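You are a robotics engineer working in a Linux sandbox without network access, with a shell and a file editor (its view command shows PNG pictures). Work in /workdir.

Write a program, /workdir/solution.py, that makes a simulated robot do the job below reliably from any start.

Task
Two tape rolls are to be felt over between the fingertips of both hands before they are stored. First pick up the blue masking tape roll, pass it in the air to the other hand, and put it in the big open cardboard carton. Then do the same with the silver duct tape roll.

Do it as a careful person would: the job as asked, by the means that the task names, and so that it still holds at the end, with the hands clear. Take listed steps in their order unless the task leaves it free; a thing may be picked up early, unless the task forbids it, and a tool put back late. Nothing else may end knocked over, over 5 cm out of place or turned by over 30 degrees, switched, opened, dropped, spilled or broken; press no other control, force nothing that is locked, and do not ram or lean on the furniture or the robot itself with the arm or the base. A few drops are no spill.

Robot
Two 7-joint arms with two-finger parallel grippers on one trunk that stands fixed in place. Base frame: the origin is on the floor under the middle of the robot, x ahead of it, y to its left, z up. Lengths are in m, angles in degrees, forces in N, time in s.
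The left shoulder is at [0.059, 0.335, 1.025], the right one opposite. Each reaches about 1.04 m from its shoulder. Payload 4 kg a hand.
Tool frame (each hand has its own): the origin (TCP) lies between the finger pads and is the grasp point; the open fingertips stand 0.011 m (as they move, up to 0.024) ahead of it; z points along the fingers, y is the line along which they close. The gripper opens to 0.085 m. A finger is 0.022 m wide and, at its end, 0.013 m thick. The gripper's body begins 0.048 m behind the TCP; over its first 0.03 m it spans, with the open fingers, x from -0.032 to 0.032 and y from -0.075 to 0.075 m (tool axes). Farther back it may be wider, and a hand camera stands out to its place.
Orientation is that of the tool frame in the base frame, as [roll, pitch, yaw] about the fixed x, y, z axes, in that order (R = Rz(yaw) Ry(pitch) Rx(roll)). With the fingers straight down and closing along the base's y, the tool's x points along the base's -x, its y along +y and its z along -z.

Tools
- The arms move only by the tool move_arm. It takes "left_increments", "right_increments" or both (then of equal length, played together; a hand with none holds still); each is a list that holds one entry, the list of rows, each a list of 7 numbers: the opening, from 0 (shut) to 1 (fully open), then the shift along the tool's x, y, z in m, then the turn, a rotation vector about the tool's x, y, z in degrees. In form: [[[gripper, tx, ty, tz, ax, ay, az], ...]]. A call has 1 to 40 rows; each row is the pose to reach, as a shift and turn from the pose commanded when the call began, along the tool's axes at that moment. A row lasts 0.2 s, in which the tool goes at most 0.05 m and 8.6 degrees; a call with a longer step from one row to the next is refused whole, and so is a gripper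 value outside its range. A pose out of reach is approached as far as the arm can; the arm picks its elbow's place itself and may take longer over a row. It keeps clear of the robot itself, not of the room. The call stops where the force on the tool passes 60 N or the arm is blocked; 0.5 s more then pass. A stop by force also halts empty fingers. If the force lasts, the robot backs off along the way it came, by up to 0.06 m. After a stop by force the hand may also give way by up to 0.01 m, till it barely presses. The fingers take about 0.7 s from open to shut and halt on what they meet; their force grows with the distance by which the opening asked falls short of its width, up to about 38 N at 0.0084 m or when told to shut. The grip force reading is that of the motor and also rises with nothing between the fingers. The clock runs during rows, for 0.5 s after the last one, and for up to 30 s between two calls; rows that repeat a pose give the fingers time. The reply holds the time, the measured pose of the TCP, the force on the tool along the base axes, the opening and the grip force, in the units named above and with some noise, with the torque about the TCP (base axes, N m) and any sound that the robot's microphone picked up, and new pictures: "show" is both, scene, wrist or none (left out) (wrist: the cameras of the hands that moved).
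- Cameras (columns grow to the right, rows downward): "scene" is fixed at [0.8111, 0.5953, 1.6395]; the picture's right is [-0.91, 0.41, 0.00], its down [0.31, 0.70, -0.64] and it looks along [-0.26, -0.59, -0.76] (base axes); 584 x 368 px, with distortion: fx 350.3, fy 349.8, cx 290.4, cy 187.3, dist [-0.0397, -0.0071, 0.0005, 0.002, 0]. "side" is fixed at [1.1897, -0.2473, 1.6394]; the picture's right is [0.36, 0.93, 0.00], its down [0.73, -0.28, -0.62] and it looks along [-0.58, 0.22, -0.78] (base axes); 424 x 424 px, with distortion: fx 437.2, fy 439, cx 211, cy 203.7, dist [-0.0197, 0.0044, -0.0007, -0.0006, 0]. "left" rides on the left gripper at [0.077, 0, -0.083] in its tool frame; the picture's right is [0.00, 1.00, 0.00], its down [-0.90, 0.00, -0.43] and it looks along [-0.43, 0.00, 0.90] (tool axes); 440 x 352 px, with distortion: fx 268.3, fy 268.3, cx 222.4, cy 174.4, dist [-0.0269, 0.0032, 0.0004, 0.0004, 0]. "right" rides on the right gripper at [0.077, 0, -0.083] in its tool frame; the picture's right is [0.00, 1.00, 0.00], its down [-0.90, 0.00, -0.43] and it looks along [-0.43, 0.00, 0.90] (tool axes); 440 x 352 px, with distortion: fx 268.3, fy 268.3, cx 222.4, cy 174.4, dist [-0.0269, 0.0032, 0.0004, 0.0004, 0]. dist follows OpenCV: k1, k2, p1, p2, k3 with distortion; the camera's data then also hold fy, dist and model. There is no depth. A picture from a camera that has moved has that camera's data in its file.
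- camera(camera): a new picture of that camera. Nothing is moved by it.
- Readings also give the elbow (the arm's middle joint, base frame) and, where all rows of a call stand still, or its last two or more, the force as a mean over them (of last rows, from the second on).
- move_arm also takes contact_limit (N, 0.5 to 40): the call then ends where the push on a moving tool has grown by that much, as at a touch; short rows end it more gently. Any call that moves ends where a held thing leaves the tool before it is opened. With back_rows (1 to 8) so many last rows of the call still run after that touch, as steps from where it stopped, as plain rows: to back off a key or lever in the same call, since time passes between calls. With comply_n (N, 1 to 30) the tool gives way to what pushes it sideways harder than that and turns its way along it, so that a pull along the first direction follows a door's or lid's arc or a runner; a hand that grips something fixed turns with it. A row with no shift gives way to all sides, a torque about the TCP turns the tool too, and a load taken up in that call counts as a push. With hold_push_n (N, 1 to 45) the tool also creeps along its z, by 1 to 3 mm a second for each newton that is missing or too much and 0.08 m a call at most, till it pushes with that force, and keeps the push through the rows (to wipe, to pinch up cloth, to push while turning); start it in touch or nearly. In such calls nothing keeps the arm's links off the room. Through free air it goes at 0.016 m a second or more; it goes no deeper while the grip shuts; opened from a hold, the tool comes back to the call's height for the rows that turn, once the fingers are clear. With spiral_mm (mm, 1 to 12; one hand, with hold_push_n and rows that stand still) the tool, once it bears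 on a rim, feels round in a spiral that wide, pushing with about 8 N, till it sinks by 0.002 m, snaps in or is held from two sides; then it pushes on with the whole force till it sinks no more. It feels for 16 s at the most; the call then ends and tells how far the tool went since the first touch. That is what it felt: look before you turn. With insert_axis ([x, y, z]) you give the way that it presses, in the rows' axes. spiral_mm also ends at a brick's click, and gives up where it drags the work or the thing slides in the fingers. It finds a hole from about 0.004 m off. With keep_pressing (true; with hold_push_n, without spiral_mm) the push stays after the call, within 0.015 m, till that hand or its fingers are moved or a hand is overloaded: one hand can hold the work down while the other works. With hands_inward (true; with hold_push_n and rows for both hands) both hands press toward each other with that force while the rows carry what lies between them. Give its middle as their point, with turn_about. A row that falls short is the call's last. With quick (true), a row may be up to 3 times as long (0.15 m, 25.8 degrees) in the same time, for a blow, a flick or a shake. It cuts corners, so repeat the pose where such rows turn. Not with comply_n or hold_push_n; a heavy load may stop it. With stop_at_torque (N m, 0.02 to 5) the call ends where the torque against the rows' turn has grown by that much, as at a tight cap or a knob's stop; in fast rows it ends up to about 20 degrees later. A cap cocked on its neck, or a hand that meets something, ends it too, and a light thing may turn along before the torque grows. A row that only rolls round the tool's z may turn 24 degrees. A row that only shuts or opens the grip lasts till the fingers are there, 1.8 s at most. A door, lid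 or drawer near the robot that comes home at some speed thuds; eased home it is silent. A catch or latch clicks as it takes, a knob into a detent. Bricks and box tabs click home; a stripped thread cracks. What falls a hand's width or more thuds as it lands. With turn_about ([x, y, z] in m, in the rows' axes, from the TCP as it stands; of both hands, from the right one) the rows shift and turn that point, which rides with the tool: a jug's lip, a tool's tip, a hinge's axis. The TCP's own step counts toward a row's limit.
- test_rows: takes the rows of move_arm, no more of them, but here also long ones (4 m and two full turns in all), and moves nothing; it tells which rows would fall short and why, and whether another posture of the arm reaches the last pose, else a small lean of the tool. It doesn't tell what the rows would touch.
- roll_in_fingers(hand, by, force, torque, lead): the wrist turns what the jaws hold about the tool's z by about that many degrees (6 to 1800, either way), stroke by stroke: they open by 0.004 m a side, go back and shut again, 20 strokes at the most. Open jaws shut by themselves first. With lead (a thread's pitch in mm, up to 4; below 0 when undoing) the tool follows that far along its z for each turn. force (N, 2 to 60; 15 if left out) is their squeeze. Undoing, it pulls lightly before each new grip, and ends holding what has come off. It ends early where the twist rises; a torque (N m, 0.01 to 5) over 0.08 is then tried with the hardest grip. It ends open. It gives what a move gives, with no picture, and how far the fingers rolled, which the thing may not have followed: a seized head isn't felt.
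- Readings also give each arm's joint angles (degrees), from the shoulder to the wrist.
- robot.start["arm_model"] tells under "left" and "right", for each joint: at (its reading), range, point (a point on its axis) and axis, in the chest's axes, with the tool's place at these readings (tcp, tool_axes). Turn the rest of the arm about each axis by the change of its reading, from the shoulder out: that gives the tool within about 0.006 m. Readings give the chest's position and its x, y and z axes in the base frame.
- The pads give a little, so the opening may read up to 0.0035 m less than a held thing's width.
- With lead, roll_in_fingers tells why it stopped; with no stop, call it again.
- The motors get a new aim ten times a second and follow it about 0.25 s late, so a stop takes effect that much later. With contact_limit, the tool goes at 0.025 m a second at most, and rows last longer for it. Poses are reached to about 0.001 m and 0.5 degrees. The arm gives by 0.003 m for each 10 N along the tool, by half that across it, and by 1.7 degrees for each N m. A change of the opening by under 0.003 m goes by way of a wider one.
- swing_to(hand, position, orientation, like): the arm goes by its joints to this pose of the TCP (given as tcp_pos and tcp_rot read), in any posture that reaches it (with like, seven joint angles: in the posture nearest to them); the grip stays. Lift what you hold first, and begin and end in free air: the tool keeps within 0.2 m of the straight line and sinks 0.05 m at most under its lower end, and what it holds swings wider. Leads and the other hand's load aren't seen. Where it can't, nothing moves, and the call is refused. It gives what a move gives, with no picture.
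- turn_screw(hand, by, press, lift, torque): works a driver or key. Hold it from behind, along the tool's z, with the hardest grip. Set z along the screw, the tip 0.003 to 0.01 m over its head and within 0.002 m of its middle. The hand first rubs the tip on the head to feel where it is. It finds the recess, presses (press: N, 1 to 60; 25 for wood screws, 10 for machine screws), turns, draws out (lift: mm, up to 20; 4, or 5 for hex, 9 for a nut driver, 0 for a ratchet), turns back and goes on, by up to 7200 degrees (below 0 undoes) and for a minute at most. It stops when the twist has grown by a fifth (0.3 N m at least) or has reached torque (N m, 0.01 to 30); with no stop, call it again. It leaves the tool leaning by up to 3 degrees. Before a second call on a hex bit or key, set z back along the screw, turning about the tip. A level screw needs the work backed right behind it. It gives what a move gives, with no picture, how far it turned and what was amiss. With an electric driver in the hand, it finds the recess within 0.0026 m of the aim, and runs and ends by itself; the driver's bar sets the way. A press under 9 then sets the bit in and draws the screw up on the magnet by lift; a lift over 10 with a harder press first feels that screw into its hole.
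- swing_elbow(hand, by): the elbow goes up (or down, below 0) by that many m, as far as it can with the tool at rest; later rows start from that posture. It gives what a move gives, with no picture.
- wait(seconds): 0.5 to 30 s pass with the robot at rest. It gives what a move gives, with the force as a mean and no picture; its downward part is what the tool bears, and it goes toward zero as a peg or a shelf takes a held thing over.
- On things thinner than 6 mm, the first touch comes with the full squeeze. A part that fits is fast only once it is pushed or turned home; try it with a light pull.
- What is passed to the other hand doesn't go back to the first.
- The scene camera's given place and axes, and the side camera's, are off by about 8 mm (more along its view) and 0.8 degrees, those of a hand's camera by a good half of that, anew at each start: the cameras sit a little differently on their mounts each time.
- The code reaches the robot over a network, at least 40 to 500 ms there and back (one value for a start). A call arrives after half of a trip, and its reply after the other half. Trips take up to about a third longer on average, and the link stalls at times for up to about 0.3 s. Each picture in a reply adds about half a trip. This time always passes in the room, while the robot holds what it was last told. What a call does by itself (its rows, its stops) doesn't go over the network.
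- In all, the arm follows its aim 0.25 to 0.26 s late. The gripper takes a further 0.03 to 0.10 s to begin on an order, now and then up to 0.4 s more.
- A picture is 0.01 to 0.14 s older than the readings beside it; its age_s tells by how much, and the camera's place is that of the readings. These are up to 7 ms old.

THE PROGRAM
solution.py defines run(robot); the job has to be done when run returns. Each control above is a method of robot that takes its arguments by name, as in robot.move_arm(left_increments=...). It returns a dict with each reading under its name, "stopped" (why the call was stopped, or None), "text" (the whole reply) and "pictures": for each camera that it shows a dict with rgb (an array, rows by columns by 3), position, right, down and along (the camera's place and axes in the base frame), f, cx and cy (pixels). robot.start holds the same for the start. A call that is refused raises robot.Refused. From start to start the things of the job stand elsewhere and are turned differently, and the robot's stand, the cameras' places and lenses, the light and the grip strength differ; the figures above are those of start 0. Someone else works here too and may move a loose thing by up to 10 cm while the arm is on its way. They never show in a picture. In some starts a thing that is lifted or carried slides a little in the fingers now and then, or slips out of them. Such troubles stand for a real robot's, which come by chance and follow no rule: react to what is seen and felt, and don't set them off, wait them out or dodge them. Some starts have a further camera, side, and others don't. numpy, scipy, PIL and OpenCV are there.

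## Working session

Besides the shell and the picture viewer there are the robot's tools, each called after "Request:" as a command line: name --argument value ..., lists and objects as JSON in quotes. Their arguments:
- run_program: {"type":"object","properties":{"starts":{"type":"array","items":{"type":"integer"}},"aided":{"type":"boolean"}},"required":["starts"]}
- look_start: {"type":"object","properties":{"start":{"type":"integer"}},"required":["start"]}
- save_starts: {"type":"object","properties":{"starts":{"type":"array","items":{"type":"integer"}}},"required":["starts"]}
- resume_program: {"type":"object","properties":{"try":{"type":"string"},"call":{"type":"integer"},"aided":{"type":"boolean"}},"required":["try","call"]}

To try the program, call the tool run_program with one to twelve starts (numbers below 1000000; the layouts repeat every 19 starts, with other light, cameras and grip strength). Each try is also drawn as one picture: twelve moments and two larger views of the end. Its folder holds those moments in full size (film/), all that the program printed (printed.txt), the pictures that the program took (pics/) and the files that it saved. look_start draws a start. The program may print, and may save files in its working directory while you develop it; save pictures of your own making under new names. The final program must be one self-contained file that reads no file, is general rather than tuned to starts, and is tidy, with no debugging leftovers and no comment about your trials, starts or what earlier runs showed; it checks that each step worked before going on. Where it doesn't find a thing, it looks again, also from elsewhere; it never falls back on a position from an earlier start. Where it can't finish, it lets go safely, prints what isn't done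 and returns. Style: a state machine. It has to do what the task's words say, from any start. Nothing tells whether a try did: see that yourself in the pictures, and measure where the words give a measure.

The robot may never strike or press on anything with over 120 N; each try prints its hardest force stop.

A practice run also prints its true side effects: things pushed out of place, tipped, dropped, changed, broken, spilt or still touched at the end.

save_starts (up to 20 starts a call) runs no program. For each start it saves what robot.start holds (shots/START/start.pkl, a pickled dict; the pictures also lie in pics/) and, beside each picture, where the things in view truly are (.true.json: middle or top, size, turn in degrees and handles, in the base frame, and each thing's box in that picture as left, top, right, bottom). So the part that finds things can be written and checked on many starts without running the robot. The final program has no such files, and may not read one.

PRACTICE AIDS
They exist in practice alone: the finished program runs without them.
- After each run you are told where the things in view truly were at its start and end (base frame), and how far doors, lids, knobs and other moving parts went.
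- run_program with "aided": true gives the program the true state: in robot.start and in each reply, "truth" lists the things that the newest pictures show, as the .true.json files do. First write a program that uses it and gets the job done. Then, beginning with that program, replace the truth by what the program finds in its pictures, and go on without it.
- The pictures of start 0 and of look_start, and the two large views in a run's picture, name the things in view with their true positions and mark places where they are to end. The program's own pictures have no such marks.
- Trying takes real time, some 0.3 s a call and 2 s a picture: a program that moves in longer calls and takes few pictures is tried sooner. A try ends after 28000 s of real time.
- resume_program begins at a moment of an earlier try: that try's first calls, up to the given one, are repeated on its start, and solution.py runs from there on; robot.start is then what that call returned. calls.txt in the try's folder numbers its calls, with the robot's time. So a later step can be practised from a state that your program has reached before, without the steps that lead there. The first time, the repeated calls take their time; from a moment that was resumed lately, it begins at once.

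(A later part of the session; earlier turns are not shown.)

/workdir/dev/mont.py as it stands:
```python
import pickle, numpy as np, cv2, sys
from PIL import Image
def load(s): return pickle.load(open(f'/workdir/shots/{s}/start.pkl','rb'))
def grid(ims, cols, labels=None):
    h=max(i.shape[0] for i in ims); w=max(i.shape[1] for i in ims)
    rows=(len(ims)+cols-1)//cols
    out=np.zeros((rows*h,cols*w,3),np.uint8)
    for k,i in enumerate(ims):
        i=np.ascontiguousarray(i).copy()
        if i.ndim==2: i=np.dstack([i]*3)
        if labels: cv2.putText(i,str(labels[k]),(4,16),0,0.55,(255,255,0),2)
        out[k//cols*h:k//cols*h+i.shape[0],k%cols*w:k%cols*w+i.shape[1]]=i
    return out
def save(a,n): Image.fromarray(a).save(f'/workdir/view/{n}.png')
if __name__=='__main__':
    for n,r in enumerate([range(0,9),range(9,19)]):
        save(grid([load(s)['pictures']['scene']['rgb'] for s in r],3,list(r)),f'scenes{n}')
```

View /workdir/view/wr.png

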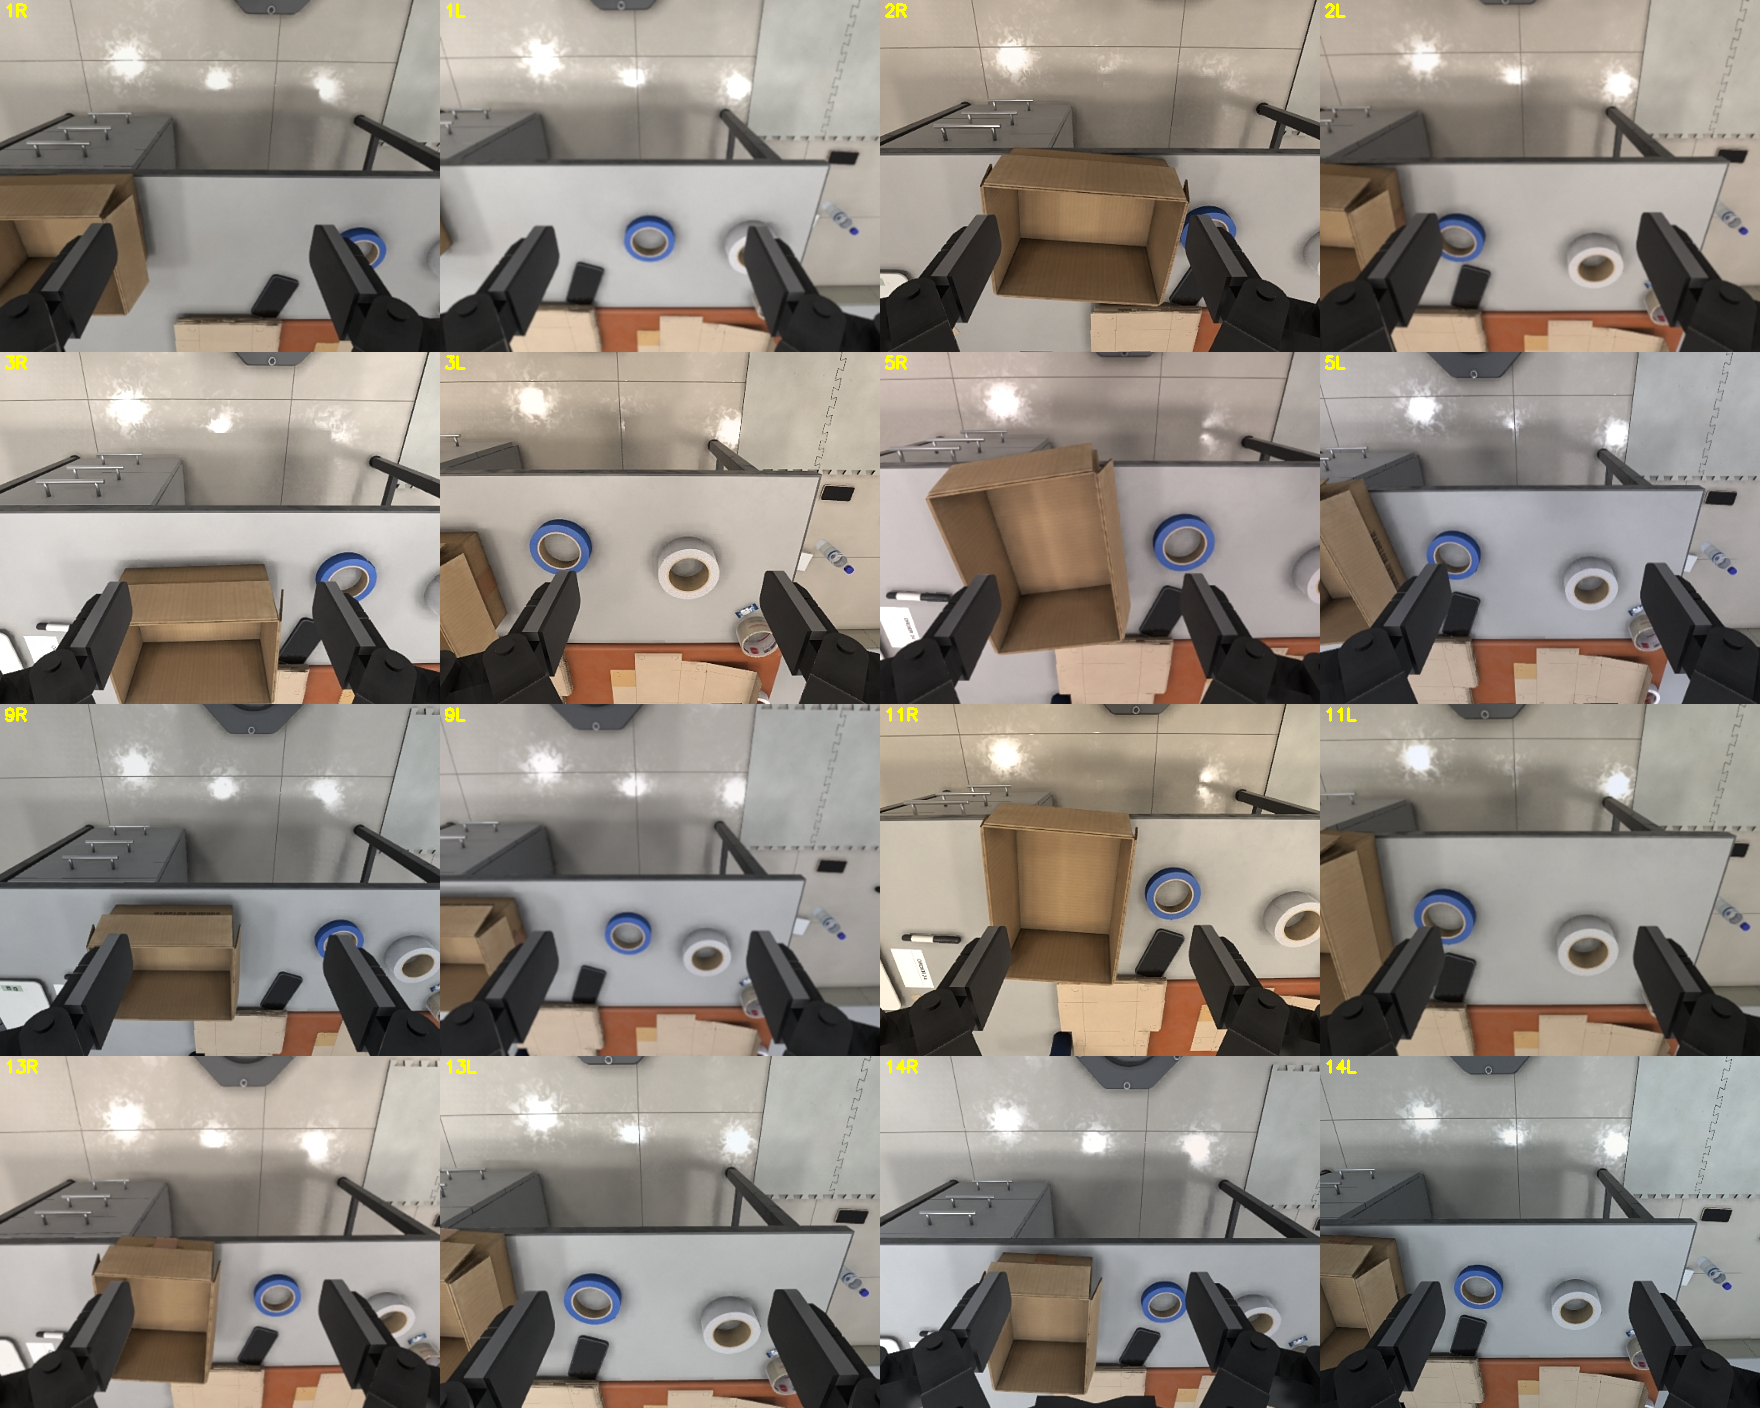

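View /workdir/view/big.png

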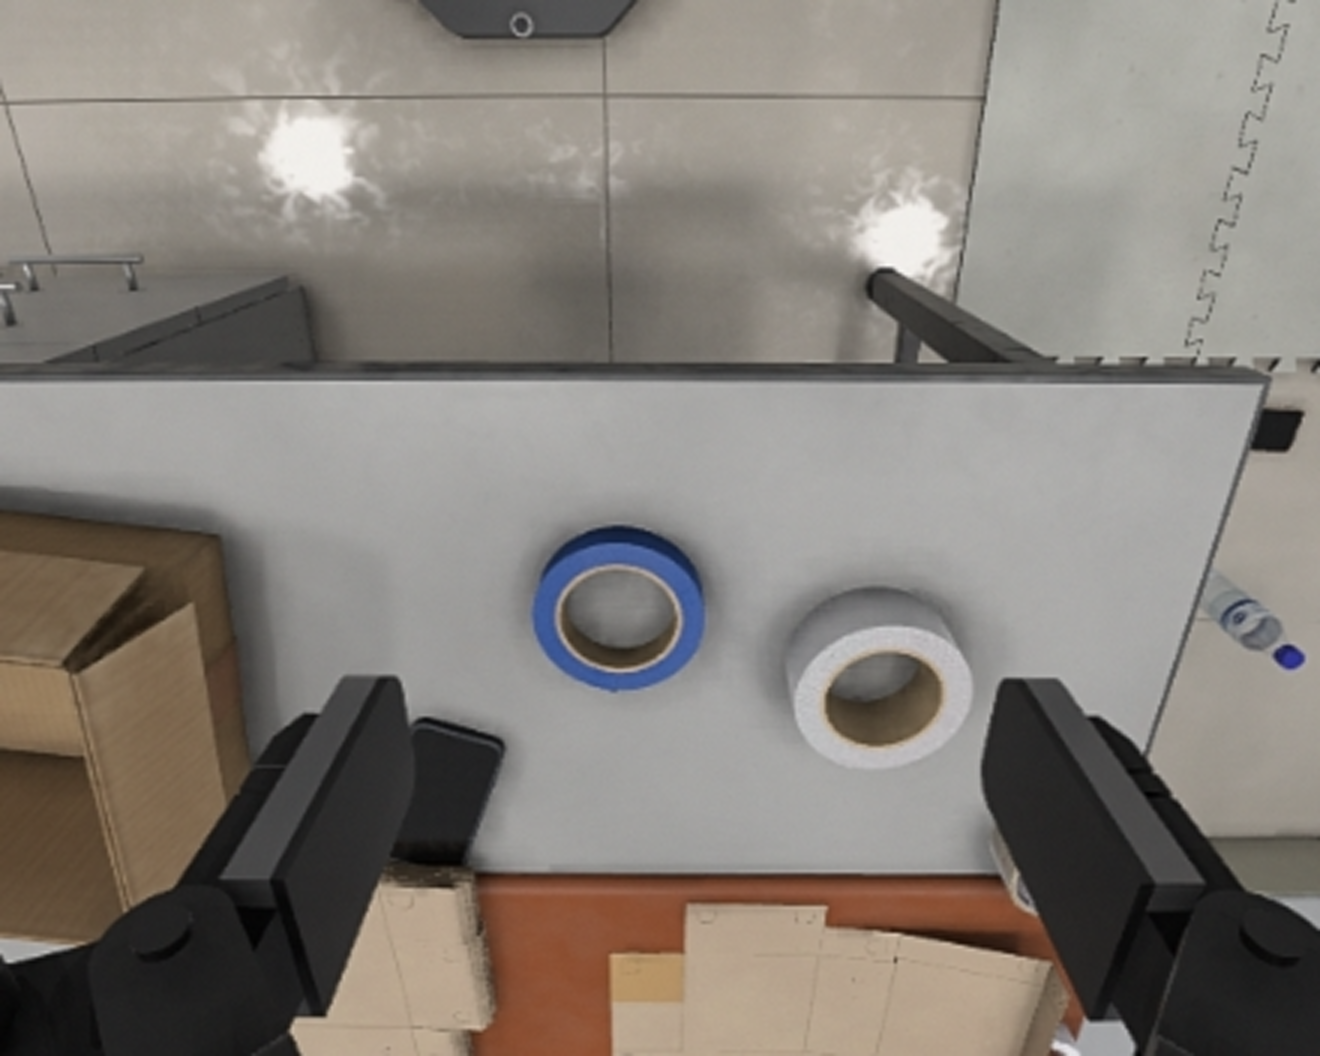

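```bash
cd /workdir && cat > dev/base.py <<'E'
import numpy as np, cv2, pickle
from scipy.spatial.transform import Rotation as Rot
def rot(axis, deg): return Rot.from_rotvec(np.radians(deg)*np.asarray(axis,float)/np.linalg.norm(axis)).as_matrix()
def frame(z,y):
    z=np.asarray(z,float); z=z/np.linalg.norm(z); y=np.asarray(y,float); y=y-z*(y@z); y/=np.linalg.norm(y)
    return np.column_stack([np.cross(y,z),y,z])
DOWN=frame([0,0,-1],[0,1,0])
class B:
    def __init__(s,robot):
        s.r=robot; s.last=robot.start; s.g={'left':1.,'right':1.}; s.cmd={h:s.pose(h) for h in s.g}; s.log=[]
    def pose(s,h): return np.array(s.last[h+'_tcp_pos']),Rot.from_euler('xyz',s.last[h+'_tcp_rot'],degrees=True).as_matrix()
    def rows(s,h,p,R,g,v=0.04,w=7,n=None):
        p0,R0=s.cmd[h]; t=R0.T@(np.asarray(p)-p0); a=np.degrees(Rot.from_matrix(R0.T@R).as_rotvec())
        n=n or int(min(40,max(1,np.ceil(np.linalg.norm(t)/v),np.ceil(np.linalg.norm(a)/w))))
        return [[float(g)]+[float(x) for x in np.r_[t,a]*k/n] for k in range(1,n+1)]
    def go(s,h,p=None,R=None,g=None,v=0.04,w=7,**kw):
        p=s.cmd[h][0] if p is None else np.asarray(p,float); R=s.cmd[h][1] if R is None else R; g=s.g[h] if g is None else g
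        s.g[h]=g
        s.last=s.r.move_arm(**{h+'_increments':[s.rows(h,p,R,g,v,w)]},**kw)
        q,Q=s.pose(h); e=np.linalg.norm(q-p); a=np.degrees(Rot.from_matrix(Q.T@R).magnitude())
        s.cmd[h]=(q,Q) if s.last['stopped'] or e>0.006 or a>3 else (p,R)
        print(f"t={s.last['time']:.1f} {h} p={np.round(q,4)} err={e:.4f},{a:.1f} w={s.last[h+'_gripper_width']} gf={s.last[h+'_grasp_force']} F={s.last[h+'_wrist_force']} T={s.last[h+'_ft_torque']} j={s.last[h+'_joint angles']} stop={s.last['stopped']}")
        return s.last
    def test(s,h,p,R,g=None):
        return s.r.test_rows(**{h+'_increments':[s.rows(h,p,R,s.g[h] if g is None else g)]})
    def snap(s,c,tag=''):
        r=s.r.camera(camera=c); s.log.append(dict(tag=tag,cam=c,pic=r['pictures'][c],poses={h:s.pose(h) for h in s.g},w={h:s.last[h+'_gripper_width'] for h in s.g},truth=r.get('truth')))
        return r
    def dump(s): pickle.dump(s.log,open('log.pkl','wb'))
E
cat dev/base.py > solution.py; cat >> solution.py <<'E'
def run(robot):
    b=B(robot)
    print(robot.start.keys()); print(robot.start.get('truth'))
    b.go('left',[0.55,0.14,1.0],DOWN)
    R=rot([1,0,0],25)@frame([0,1,0],[-1,0,0])   
    print(R)
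    R=frame([0,np.cos(np.radians(25.4)),np.sin(np.radians(25.4))],[-1,0,0])
    if R[2,0]<0: R=frame(R[:,2],[1,0,0])
    print(R)
    R=frame([0,1,0.0],[1,0,0]); print(R)
    if R[2,0]<0: R=frame([0,1,0],[-1,0,0])
    R=rot([1,0,0],15)@R
    r=b.test('right',[0.55,-0.12,1.07],R); print(r)
    b.go('right',[0.55,-0.12,1.07],R)
    r=b.snap('right'); print({k:v for k,v in r.items() if k!='pictures'})
    b.go('left',g=0.25); b.snap('right')
    b.go('left',R=rot([0,0,1],-90)@DOWN); b.snap('right')
    b.go('left',g=0.6); b.snap('right')
    b.go('left',g=1.0); b.snap('right')
    b.go('left',R=DOWN); b.go('left',R=rot([0,0,1],90)@DOWN,g=0.25); b.snap('right')
    b.dump()
E
```

```text
(no output)
```

Request:
run_program --starts '[0]' --aided true

```text
start 0: the program ran to its end; ended at 21 s after 15 calls; force stops 0; side effects: none; picture: runs/002_start0/film.png
truly, at the start (base frame, m): masking tape middle [0.627, 0.144, 0.722], turned 86.0 degrees; carton top [0.664, -0.269, 0.716], turned 83.0 degrees; duct tape middle [0.673, 0.316, 0.734], turned 76.0 degrees; open cardboard box middle [0.667, -0.267, 0.785], turned 83.0 degrees
truly, at the end (base frame, m): masking tape middle [0.627, 0.144, 0.722], turned 86.0 degrees; carton top [0.664, -0.269, 0.716], turned 83.0 degrees; duct tape middle [0.673, 0.316, 0.734], turned 76.0 degrees; open cardboard box middle [0.667, -0.267, 0.785], turned 83.0 degrees; mobile phone middle [0.803, 0.0, 0.715], turned -20.0 degrees
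e': [0.112, 0.112, 0.025], 'yaw': 86.0, 'tilt': 0, 'foot_top_z': [0.71, 0.735]}, {'name': 'carton', 'top': [0.664, -0.269, 0.716], 'size': [0.271, 0.201], 'yaw': 83.0}, {'name': 'duct tape', 'centre': [0.673, 0.316, 0.734], 'size': [0.115, 0.115, 0.048], 'yaw': 76.0, 'tilt': 0, 'foot_top_z': [0.71, 0.758]}, {'name': 'mobile phone', 'centre': [0.803, 0.0, 0.715], 'size': [0.146, 0.072, 0.01], 'yaw': -20.0, 'tilt': 0, 'foot_top_z': [0.71, 0.72]}, {'name': 'open cardboard box', 'centre': [0.667, -0.267, 0.785], 'size': [0.318, 0.247, 0.15], 'yaw': 83.0, 'tilt': 0, 'foot_top_z': [0.71, 0.86]}], 'pictures': {}}
t=7.0 right p=[ 0.5501 -0.12    1.0695] err=0.0005,0.2 w=0.0855 gf=0.1 F=[-0.5, -0.5, 0.4] T=[-0.01, 0.02, 0.0] j=[-32.5, 62.9, -37.2, 95.1, -70.7, 81.3, 145.4] stop=None
{'stopped': None, 'text': 'taken', 'taken': '', 'truth': [{'name': 'masking tape', 'centre': [0.627, 0.144, 0.722], 'size': [0.112, 0.112, 0.025], 'yaw': 86.0, 'tilt': 0, 'foot_top_z': [0.71, 0.735]}, {'name': 'carton', 'top': [0.664, -0.269, 0.716], 'size': [0.271, 0.201], 'yaw': 83.0}, {'name': 'duct tape', 'centre': [0.673, 0.316, 0.734], 'size': [0.115, 0.115, 0.048], 'yaw': 76.0, 'tilt': 0, 'foot_top_z': [0.71, 0.758]}, {'name': 'open cardboard box', 'centre': [0.667, -0.267, 0.785], 'size': [0.318, 0.247, 0.15], 'yaw': 83.0, 'tilt': 0, 'foot_top_z': [0.71, 0.86]}, {'name': 'mobile phone', 'centre': [0.803, 0.0, 0.715], 'size': [0.146, 0.072, 0.01], 'yaw': -20.0, 'tilt': 0, 'foot_top_z': [0.71, 0.72]}]}
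t=9.3 left p=[0.5494 0.1393 1.0006] err=0.0011,0.0 w=0.0211 gf=0.1 F=[-0.1, -0.3, 0.1] T=[0.01, -0.04, 0.02] j=[1.5, 36.3, -37.1, 71.1, 21.3, 79.3, 143.0] stop=None
t=12.3 left p=[0.5496 0.1399 0.9987] err=0.0014,25.3 w=0.0211 gf=0.0 F=[-0.1, 0.1, -0.2] T=[0.0, 0.02, -0.04] j=[-8.1, 72.1, -113.4, 71.3, 79.3, 117.0, 175.3] stop=None
t=13.7 left p=[0.5495 0.1398 0.999 ] err=0.0003,0.1 w=0.0513 gf=0.0 F=[0.6, 0.4, 0.3] T=[0.01, 0.01, 0.01] j=[-8.0, 72.0, -113.3, 71.2, 79.3, 117.0, 175.3] stop=None
t=15.0 left p=[0.5495 0.1398 0.999 ] err=0.0003,0.1 w=0.0853 gf=0.1 F=[1.0, 0.1, 0.0] T=[-0.01, 0.0, -0.02] j=[-8.0, 72.0, -113.3, 71.2, 79.3, 117.0, 175.3] stop=None
t=17.8 left p=[0.5492 0.1402 0.9996] err=0.0010,0.3 w=0.0853 gf=0.0 F=[-0.6, -0.2, 0.3] T=[0.0, 0.03, 0.04] j=[-11.4, 56.8, -86.7, 70.4, 57.6, 98.2, 119.6] stop=None
t=20.9 left p=[0.5488 0.1405 1.    ] err=0.0016,0.3 w=0.021 gf=0.1 F=[0.9, 0.1, -0.4] T=[0.03, -0.01, 0.01] j=[-9.7, 48.0, -69.7, 70.5, 44.1, 89.2, 37.5] stop=None
```

```bash
cd /workdir && ls -R runs/002_start0 | head -60; cut -c1-400 runs/002_start0/printed.txt | head -24; cat runs/002_start0/calls.txt | cut -c1-200; python3 -c "
import sys; sys.path.insert(0,'dev')
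from mont import *
L=pickle.load(open('runs/002_start0/log.pkl','rb'))
save(cv2.resize(grid([l['pic']['rgb'][::-1,::-1] for l in L],3),None,fx=1.4,fy=1.4,interpolation=cv2.INTER_CUBIC),'a')
"
```

```text
runs/002_start0:
calls.txt
film
film.png
log.pkl
pics
printed.txt
solution.py

runs/002_start0/film:
00_0s.png
01_0s.png
02_7s.png
03_7s.png
04_7s.png
05_12s.png
06_12s.png
07_18s.png
08_18s.png
09_18s.png
10_21s.png
11_21s.png

runs/002_start0/pics:
000_left.json
000_left.png
000_right.json
000_right.png
000_scene.json
000_scene.png
000_side.json
000_side.png
005_right.json
005_right.png
007_right.json
007_right.png
010_right.json
010_right.png
012_right.json
012_right.png
014_right.json
014_right.png
018_right.json
018_right.png
dict_keys(['stopped', 'text', 'time', 'left_tcp_pos', 'left_tcp_rot', 'left_wrist_force', 'left_ft_torque', 'left_gripper_width', 'left_grasp_force', 'left_joint angles', 'left_elbow', 'right_tcp_pos', 'right_tcp_rot', 'right_wrist_force', 'right_ft_torque', 'right_gripper_width', 'right_grasp_force', 'right_joint angles', 'right_elbow', 'chest position', 'chest axes', 'truth', 'pictures', 'arm_mo
[{'name': 'masking tape', 'centre': [0.627, 0.144, 0.722], 'size': [0.112, 0.112, 0.025], 'yaw': 86.0, 'tilt': 0, 'foot_top_z': [0.71, 0.735]}, {'name': 'carton', 'top': [0.664, -0.269, 0.716], 'size': [0.271, 0.201], 'yaw': 83.0}, {'name': 'duct tape', 'centre': [0.673, 0.316, 0.734], 'size': [0.115, 0.115, 0.048], 'yaw': 76.0, 'tilt': 0, 'foot_top_z': [0.71, 0.758]}, {'name': 'open cardboard box
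t=2.4 left p=[0.5498 0.1402 1.0017] err=0.0017,0.0 w=0.0855 gf=0.1 F=[-0.1, -0.3, 0.5] T=[0.02, 0.02, -0.02] j=[1.3, 36.3, -37.1, 71.0, 21.3, 79.4, 143.2] stop=None
[[ 0.         -1.          0.        ]
 [ 0.42261826  0.          0.90630779]
 [-0.90630779  0.          0.42261826]]
[[ 0.          1.          0.        ]
 [-0.42893513  0.          0.90333529]
 [ 0.90333529  0.          0.42893513]]
[[0. 1. 0.]
 [0. 0. 1.]
 [1. 0. 0.]]
{'stopped': None, 'text': 'every row is in reach', 'every row is in reach': '', 'truth': [{'name': 'masking tape', 'centre': [0.627, 0.144, 0.722], 'size': [0.112, 0.112, 0.025], 'yaw': 86.0, 'tilt': 0, 'foot_top_z': [0.71, 0.735]}, {'name': 'carton', 'top': [0.664, -0.269, 0.716], 'size': [0.271, 0.201], 'yaw': 83.0}, {'name': 'duct tape', 'centre': [0.673, 0.316, 0.734], 'size': [0.115, 0.115, 0
t=7.0 right p=[ 0.5501 -0.12    1.0695] err=0.0005,0.2 w=0.0855 gf=0.1 F=[-0.5, -0.5, 0.4] T=[-0.01, 0.02, 0.0] j=[-32.5, 62.9, -37.2, 95.1, -70.7, 81.3, 145.4] stop=None
{'stopped': None, 'text': 'taken', 'taken': '', 'truth': [{'name': 'masking tape', 'centre': [0.627, 0.144, 0.722], 'size': [0.112, 0.112, 0.025], 'yaw': 86.0, 'tilt': 0, 'foot_top_z': [0.71, 0.735]}, {'name': 'carton', 'top': [0.664, -0.269, 0.716], 'size': [0.271, 0.201], 'yaw': 83.0}, {'name': 'duct tape', 'centre': [0.673, 0.316, 0.734], 'size': [0.115, 0.115, 0.048], 'yaw': 76.0, 'tilt': 0, '
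t=9.3 left p=[0.5494 0.1393 1.0006] err=0.0011,0.0 w=0.0211 gf=0.1 F=[-0.1, -0.3, 0.1] T=[0.01, -0.04, 0.02] j=[1.5, 36.3, -37.1, 71.1, 21.3, 79.3, 143.0] stop=None
t=12.3 left p=[0.5496 0.1399 0.9987] err=0.0014,25.3 w=0.0211 gf=0.0 F=[-0.1, 0.1, -0.2] T=[0.0, 0.02, -0.04] j=[-8.1, 72.1, -113.4, 71.3, 79.3, 117.0, 175.3] stop=None
t=13.7 left p=[0.5495 0.1398 0.999 ] err=0.0003,0.1 w=0.0513 gf=0.0 F=[0.6, 0.4, 0.3] T=[0.01, 0.01, 0.01] j=[-8.0, 72.0, -113.3, 71.2, 79.3, 117.0, 175.3] stop=None
t=15.0 left p=[0.5495 0.1398 0.999 ] err=0.0003,0.1 w=0.0853 gf=0.1 F=[1.0, 0.1, 0.0] T=[-0.01, 0.0, -0.02] j=[-8.0, 72.0, -113.3, 71.2, 79.3, 117.0, 175.3] stop=None
t=17.8 left p=[0.5492 0.1402 0.9996] err=0.0010,0.3 w=0.0853 gf=0.0 F=[-0.6, -0.2, 0.3] T=[0.0, 0.03, 0.04] j=[-11.4, 56.8, -86.7, 70.4, 57.6, 98.2, 119.6] stop=None
t=20.9 left p=[0.5488 0.1405 1.    ] err=0.0016,0.3 w=0.021 gf=0.1 F=[0.9, 0.1, -0.4] T=[0.03, -0.01, 0.01] j=[-9.7, 48.0, -69.7, 70.5, 44.1, 89.2, 37.5] stop=None
1 2.4 s move_arm
2 2.5 s test_rows
3 7.0 s move_arm
4 7.1 s camera
5 9.3 s move_arm
6 9.4 s camera
7 12.3 s move_arm
8 12.4 s camera
9 13.7 s move_arm
10 13.8 s camera
11 15.0 s move_arm
12 15.1 s camera
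13 17.8 s move_arm
14 20.9 s move_arm
15 21.0 s camera
```

View /workdir/view/a.png

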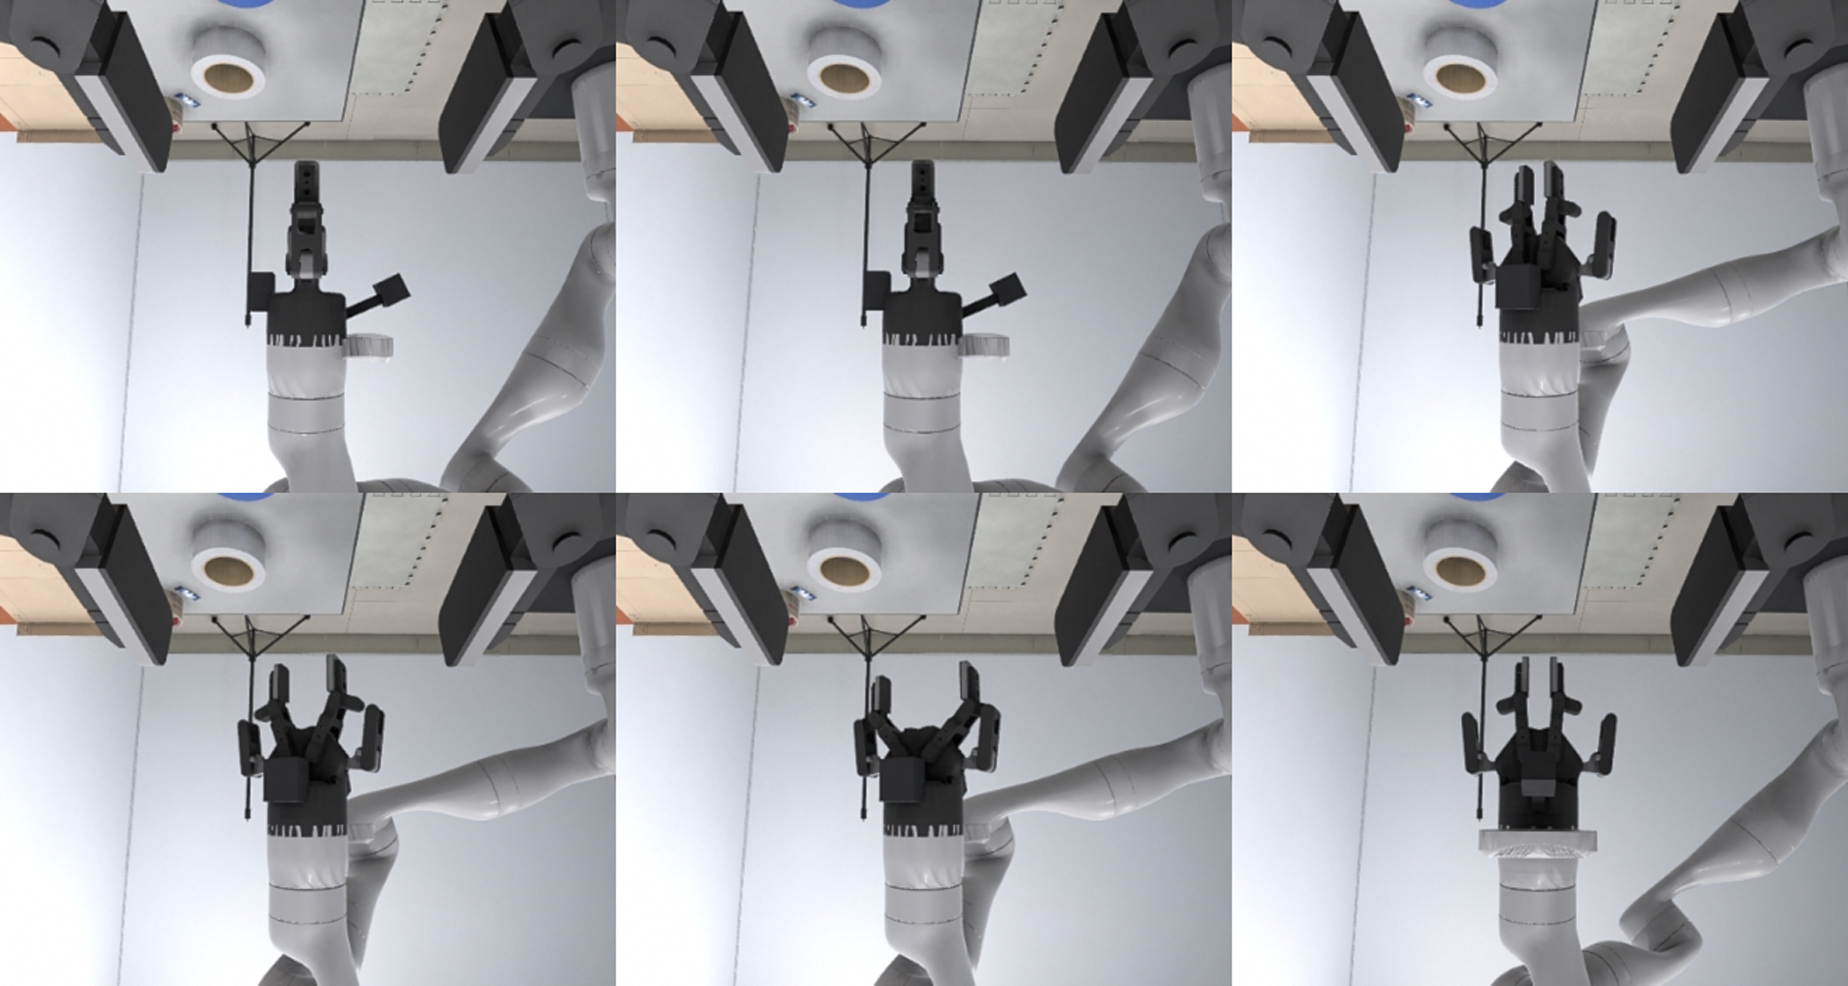

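```bash
cd /workdir && cat > dev/cam.py <<'E'
import numpy as np, cv2
def project(pic,P):
    P=np.asarray(P,float); d=P-pic['position']
    z=d@pic['along']; x=d@pic['right']/z; y=d@pic['down']/z
    k1,k2,p1,p2,k3=pic['dist']; r2=x*x+y*y; k=1+r2*(k1+r2*(k2+r2*k3))
    xd=x*k+2*p1*x*y+p2*(r2+2*x*x); yd=y*k+p1*(r2+2*y*y)+2*p2*x*y
    return np.stack([pic['f']*xd+pic['cx'],pic['fy']*yd+pic['cy']],-1)
E
python3 -c "
import sys; sys.path.insert(0,'dev')
from mont import *; from cam import *
L=pickle.load(open('runs/002_start0/log.pkl','rb'))
ims=[]
for k,ax in((1,0),(5,1)):
    l=L[k]; p,R=l['poses']['left']
    u=np.arange(-0.12,0.12,0.0004); v=np.arange(-0.32,0.05,0.0004)
    U,V=np.meshgrid(u,v)
    P=p+U[...,None]*R[:,ax]+V[...,None]*R[:,2]
    m=project(l['pic'],P).astype(np.float32)
    im=cv2.remap(l['pic']['rgb'],m[...,0],m[...,1],cv2.INTER_CUBIC)
    im=(255*(im/255.)**0.6).astype(np.uint8)
    for a in np.arange(-0.12,0.12,0.02):
        x=int(round((a+0.12)/0.0004)); im[::3,x]=(255,0,0); cv2.putText(im,'%d'%round(a*1000),(x,12),0,0.4,(0,0,255),1)
    for a in np.arange(-0.32,0.05,0.02):
        y=int(round((a+0.32)/0.0004)); im[y,::3]=(255,0,0); cv2.putText(im,'%d'%round(a*1000),(0,y),0,0.4,(0,0,255),1)
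    ims.append(im)
save(grid(ims,2),'a')
"
```

```text
(no output)
```

View /workdir/view/a.png

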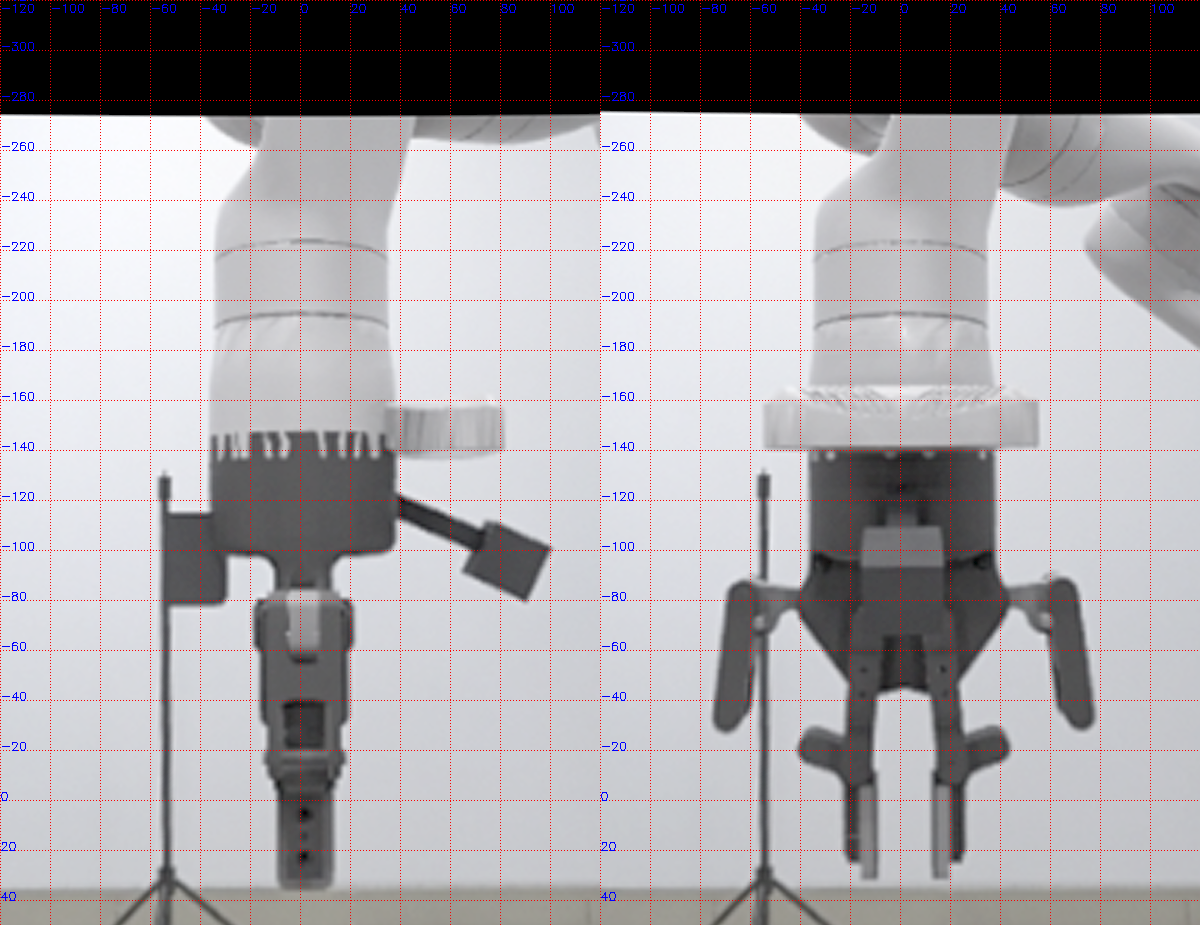

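```bash
cd /workdir && cat dev/base.py > solution.py; cat >> solution.py <<'E'
def run(robot):
    b=B(robot)
    def truth(name,cam='side'):
        for c in ('scene','left','right'):
            r=robot.camera(camera=c)
            for t in r['truth']:
                if t['name']==name: print('   TRUE',name,t.get('centre',t.get('top')),t.get('tilt'),t['yaw']); return t
        print('   not seen',name)
    def held(h): return b.last[h+'_gripper_width']>0.008
    for k,(name,h) in enumerate((('masking tape',0.025),('duct tape',0.048))):
        t=truth(name); c=np.array(t['centre'])
        b.go('left',[c[0],c[1]+0.047,0.93],DOWN,g=0.6); b.snap('left','above '+name)
        t=truth(name); c=np.array(t['centre'])
        b.go('left',[c[0],c[1]+0.047,0.80],DOWN); b.snap('left','near '+name)
        t=truth(name); c=np.array(t['centre'])
        depth=0.020 if k==0 else 0.030
        z=0.71+h-depth+0.024
        b.go('left',[c[0],c[1]+0.047,z],DOWN,v=0.015)
        b.go('left',g=0.); b.snap('left','shut '+name)
        b.go('left',[c[0],c[1]+0.047,0.88],v=0.02); b.snap('left','lifted '+name); truth(name)
        if not held('left'): print('LOST lift'); break
        RL=rot([1,0,0],-90)@DOWN; RR=rot([1,0,0],90)@DOWN
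        pL=np.array([0.62,0.15,0.88]); 
        b.go('left',pL,RL); b.snap('left','turned '+name); truth(name)
        if not held('left'): print('LOST turn'); break
        faceB=pL[1]-(0.024-depth+h)
        pR=np.array([0.62,faceB+depth-0.024,0.88+0.094])
        b.go('right',pR+[0,-0.15,0.02],RR,g=0.6); b.snap('right','facing '+name)
        b.go('right',pR+[0,-0.06,0]); b.snap('right','facing near '+name); truth(name)
        if not held('left'): print('LOST wait'); break
        b.go('right',pR,v=0.015)
        b.go('right',g=0.); b.snap('right','both '+name); b.snap('scene','both '+name)
        b.go('left',g=0.6)
        b.go('left',pL+[0,0.08,0],v=0.02);  b.snap('right','passed '+name); truth(name)
        if not held('right'): print('LOST pass'); break
        b.go('left',[0.5,0.35,1.05],DOWN)
        t=truth('carton'); c=np.array(t['top']); u=rot([0,0,1],t['yaw'])[:,0]
        if u[1]<0: u=-u
        q=c+u*(0.062 if k else -0.062)+[0,0.047,0]
        b.go('right',[q[0],q[1],1.0],DOWN); b.snap('right','over '+name); truth(name)
        if not held('right'): print('LOST carry'); break
        b.go('right',[q[0],q[1],0.716+h-depth+0.024+0.02],v=0.02)
        b.go('right',[q[0],q[1],0.716+h-depth+0.024-0.01],v=0.005,contact_limit=4)
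        b.go('right',g=0.4)
        b.go('right',[q[0],q[1],1.05],v=0.03); b.snap('right','placed '+name); truth(name)
    b.dump()
E
```

```text
(no output)
```

Request:
run_program --starts '[0]' --aided true

```text
start 0: the program ran to its end; ended at 79 s after 80 calls; force stops 1, the hardest at 83 N; side effects: none; picture: runs/003_start0/film.png
truly, at the start (base frame, m): masking tape middle [0.627, 0.144, 0.722], turned 86.0 degrees; carton top [0.664, -0.269, 0.716], turned 83.0 degrees; duct tape middle [0.673, 0.316, 0.734], turned 76.0 degrees; open cardboard box middle [0.667, -0.267, 0.785], turned 83.0 degrees
truly, at the end (base frame, m): masking tape middle [0.655, -0.317, 0.728], turned -85.0 degrees; carton top [0.661, -0.255, 0.716], turned 83.0 degrees; duct tape middle [0.673, -0.181, 0.74], turned -80.0 degrees; open cardboard box middle [0.664, -0.253, 0.785], turned 83.0 degrees; right front corner flap tab middle [0.886, -0.203, 0.74], turned to 0.1 degrees (shut 0.0, open 60.0); front wall middle [0.9, -0.118, 0.74], turned to 0.0 degrees (shut 0.0, open 90.0); front wall middle [0.9, -0.113, 0.739], turned to 0.0 degrees (shut 0.0, open 90.0); right front corner flap middle [0.9, -0.213, 0.739], turned to 0.0 degrees (shut 0.0, open 90.0); right front corner flap middle [0.902, -0.218, 0.74], turned to 0.0 degrees (shut 0.0, open 90.0); mobile phone middle [0.803, 0.0, 0.715], turned -20.0 degrees; left front corner flap tab middle [0.884, -0.034, 0.741], turned to -0.0 degrees (shut 0.0, open 60.0); left front corner flap middle [0.9, -0.018, 0.742], turned to 3.6 degrees (shut 0.0, open 90.0); left front corner flap middle [0.902, -0.013, 0.74], turned to 1.1 degrees (shut 0.0, open 90.0); right side wall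 front tab middle [0.95, -0.235, 0.74], turned to 0.1 degrees (shut 0.0, open 60.0); left side wall front tab middle [0.948, -0.001, 0.742], turned to -0.0 degrees (shut 0.0, open 60.0); box blank middle [0.989, -0.118, 0.74], turned -179.0 degrees
truly, parts that move: left side wall front tab turns from 0 (shut) to 60 (open) degrees: -0 at the start, -0 to -0 on the way, -0 at the end; left side wall rear tab turns from 0 (shut) to 60 (open) degrees: -0 at the start, -0 to -0 on the way, -0 at the end; left side wall turns from 0 (shut) to 90 (open) degrees: 2.2 at the start, 2.2 to 2.2 on the way, 2.2 at the end; left front corner flap tab turns from 0 (shut) to 60 (open) degrees: -0 at the start, -0 to -0 on the way, -0 at the end; left front corner flap turns from 0 (shut) to 90 (open) degrees: 1.1 at the start, 1.1 to 1.1 on the way, 1.1 at the end; left front corner flap turns from 0 (shut) to 90 (open) degrees: 3.6 at the start, 3.6 to 3.6 on the way, 3.6 at the end; left back corner flap turns from 0 (shut) to 90 (open) degrees: 0.1 at the start, 0.1 to 0.1 on the way, 0.1 at the end; left front corner flap tab turns from 0 (shut) to 60 (open) degrees: 0 at the start, 0 to 0 on the way, 0 at the end
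03, -0.03] j=[-32.5, 103.4, -102.8, 79.9, 24.9, 46.4, 166.6] stop=None
t=57.0 right p=[0.62   0.0528 0.9744] err=0.0013,0.2 w=0.0515 gf=0.0 F=[1.3, 0.4, 0.0] T=[-0.01, 0.02, 0.02] j=[-23.1, 104.6, -101.4, 78.3, 26.7, 38.2, 167.4] stop=None
   TRUE duct tape [0.621, 0.132, 0.927] 90 0.0
t=58.6 right p=[0.6201 0.1136 0.9754] err=0.0015,0.2 w=0.0515 gf=0.1 F=[0.6, -0.2, 0.7] T=[0.02, 0.01, 0.06] j=[-16.1, 104.0, -101.4, 75.6, 27.3, 33.7, 167.1] stop=None
t=60.6 right p=[0.6191 0.1134 0.9744] err=0.0012,0.2 w=0.0187 gf=37.6 F=[0.4, 0.5, -1.8] T=[-0.13, -0.04, -0.02] j=[-16.2, 103.8, -101.1, 75.9, 27.4, 33.5, 166.9] stop=None
t=62.5 left p=[0.6209 0.1508 0.8817] err=0.0021,0.4 w=0.0511 gf=0.1 F=[-0.4, -0.8, -0.1] T=[0.02, -0.01, 0.03] j=[-41.0, 117.0, -107.3, 71.9, 33.8, 65.2, 173.4] stop=None
t=63.9 left p=[0.6203 0.2314 0.88  ] err=0.0014,0.5 w=0.0511 gf=0.1 F=[0.1, -0.4, 0.5] T=[-0.01, -0.03, -0.07] j=[-46.1, 115.5, -107.9, 65.6, 31.3, 75.6, 175.9] stop=None
   TRUE duct tape [0.62, 0.131, 0.93] 90 0.0
t=67.5 left p=[0.5009 0.3506 1.0513] err=0.0017,0.2 w=0.0511 gf=0.1 F=[-0.8, 0.9, -1.1] T=[0.0, -0.02, 0.01] j=[-45.2, 48.1, -93.8, 81.7, 48.8, 98.2, 138.8] stop=None
   TRUE carton [0.661, -0.269, 0.716] None 83.0
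t=71.6 right p=[ 0.6683 -0.161   0.9995] err=0.0008,0.4 w=0.0187 gf=38.2 F=[-0.1, -0.7, -2.4] T=[0.11, 0.0, -0.03] j=[0.3, 57.4, -59.4, 38.7, 46.9, 98.6, 147.0] stop=None
   TRUE duct tape [0.669, -0.207, 0.981] 179 -77.0
t=75.0 right p=[ 0.6735 -0.1543  0.8409] err=0.0634,3.8 w=0.0187 gf=38.0 F=[-2.2, -2.1, 4.7] T=[0.23, -0.01, 0.02] j=[-6.6, 65.1, -58.4, 59.9, 51.2, 74.9, 138.7] stop=stopped in row 12 (right hand): the force on the tool passed its limit at 83 N (the readings are from after the stop); the commanded pose is now the measured one
t=76.0 right p=[ 0.673  -0.1547  0.8413] err=0.0936,0.2 w=0.0187 gf=37.5 F=[-0.3, -2.2, 1.2] T=[0.23, 0.0, -0.01] j=[-6.7, 64.8, -58.3, 60.3, 51.0, 74.5, 138.6] stop=stopped in row 2 (right hand): the force on the tool changed by as much as was asked; the commanded pose now lies on the row's line, as far along as the tool got
t=77.0 right p=[ 0.6733 -0.1534  0.8401] err=0.0018,0.5 w=0.0339 gf=0.0 F=[0.0, 0.5, -0.5] T=[-0.02, -0.02, 0.01] j=[-6.1, 65.0, -58.0, 59.6, 51.1, 75.0, 138.6] stop=None
t=79.0 right p=[ 0.6693 -0.1584  1.0502] err=0.0022,0.4 w=0.0339 gf=0.1 F=[-0.1, -0.2, 0.0] T=[0.03, 0.0, 0.03] j=[1.1, 54.8, -60.8, 33.2, 46.4, 102.0, 149.6] stop=None
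   TRUE duct tape [0.673, -0.181, 0.74] 180 -80.0
```

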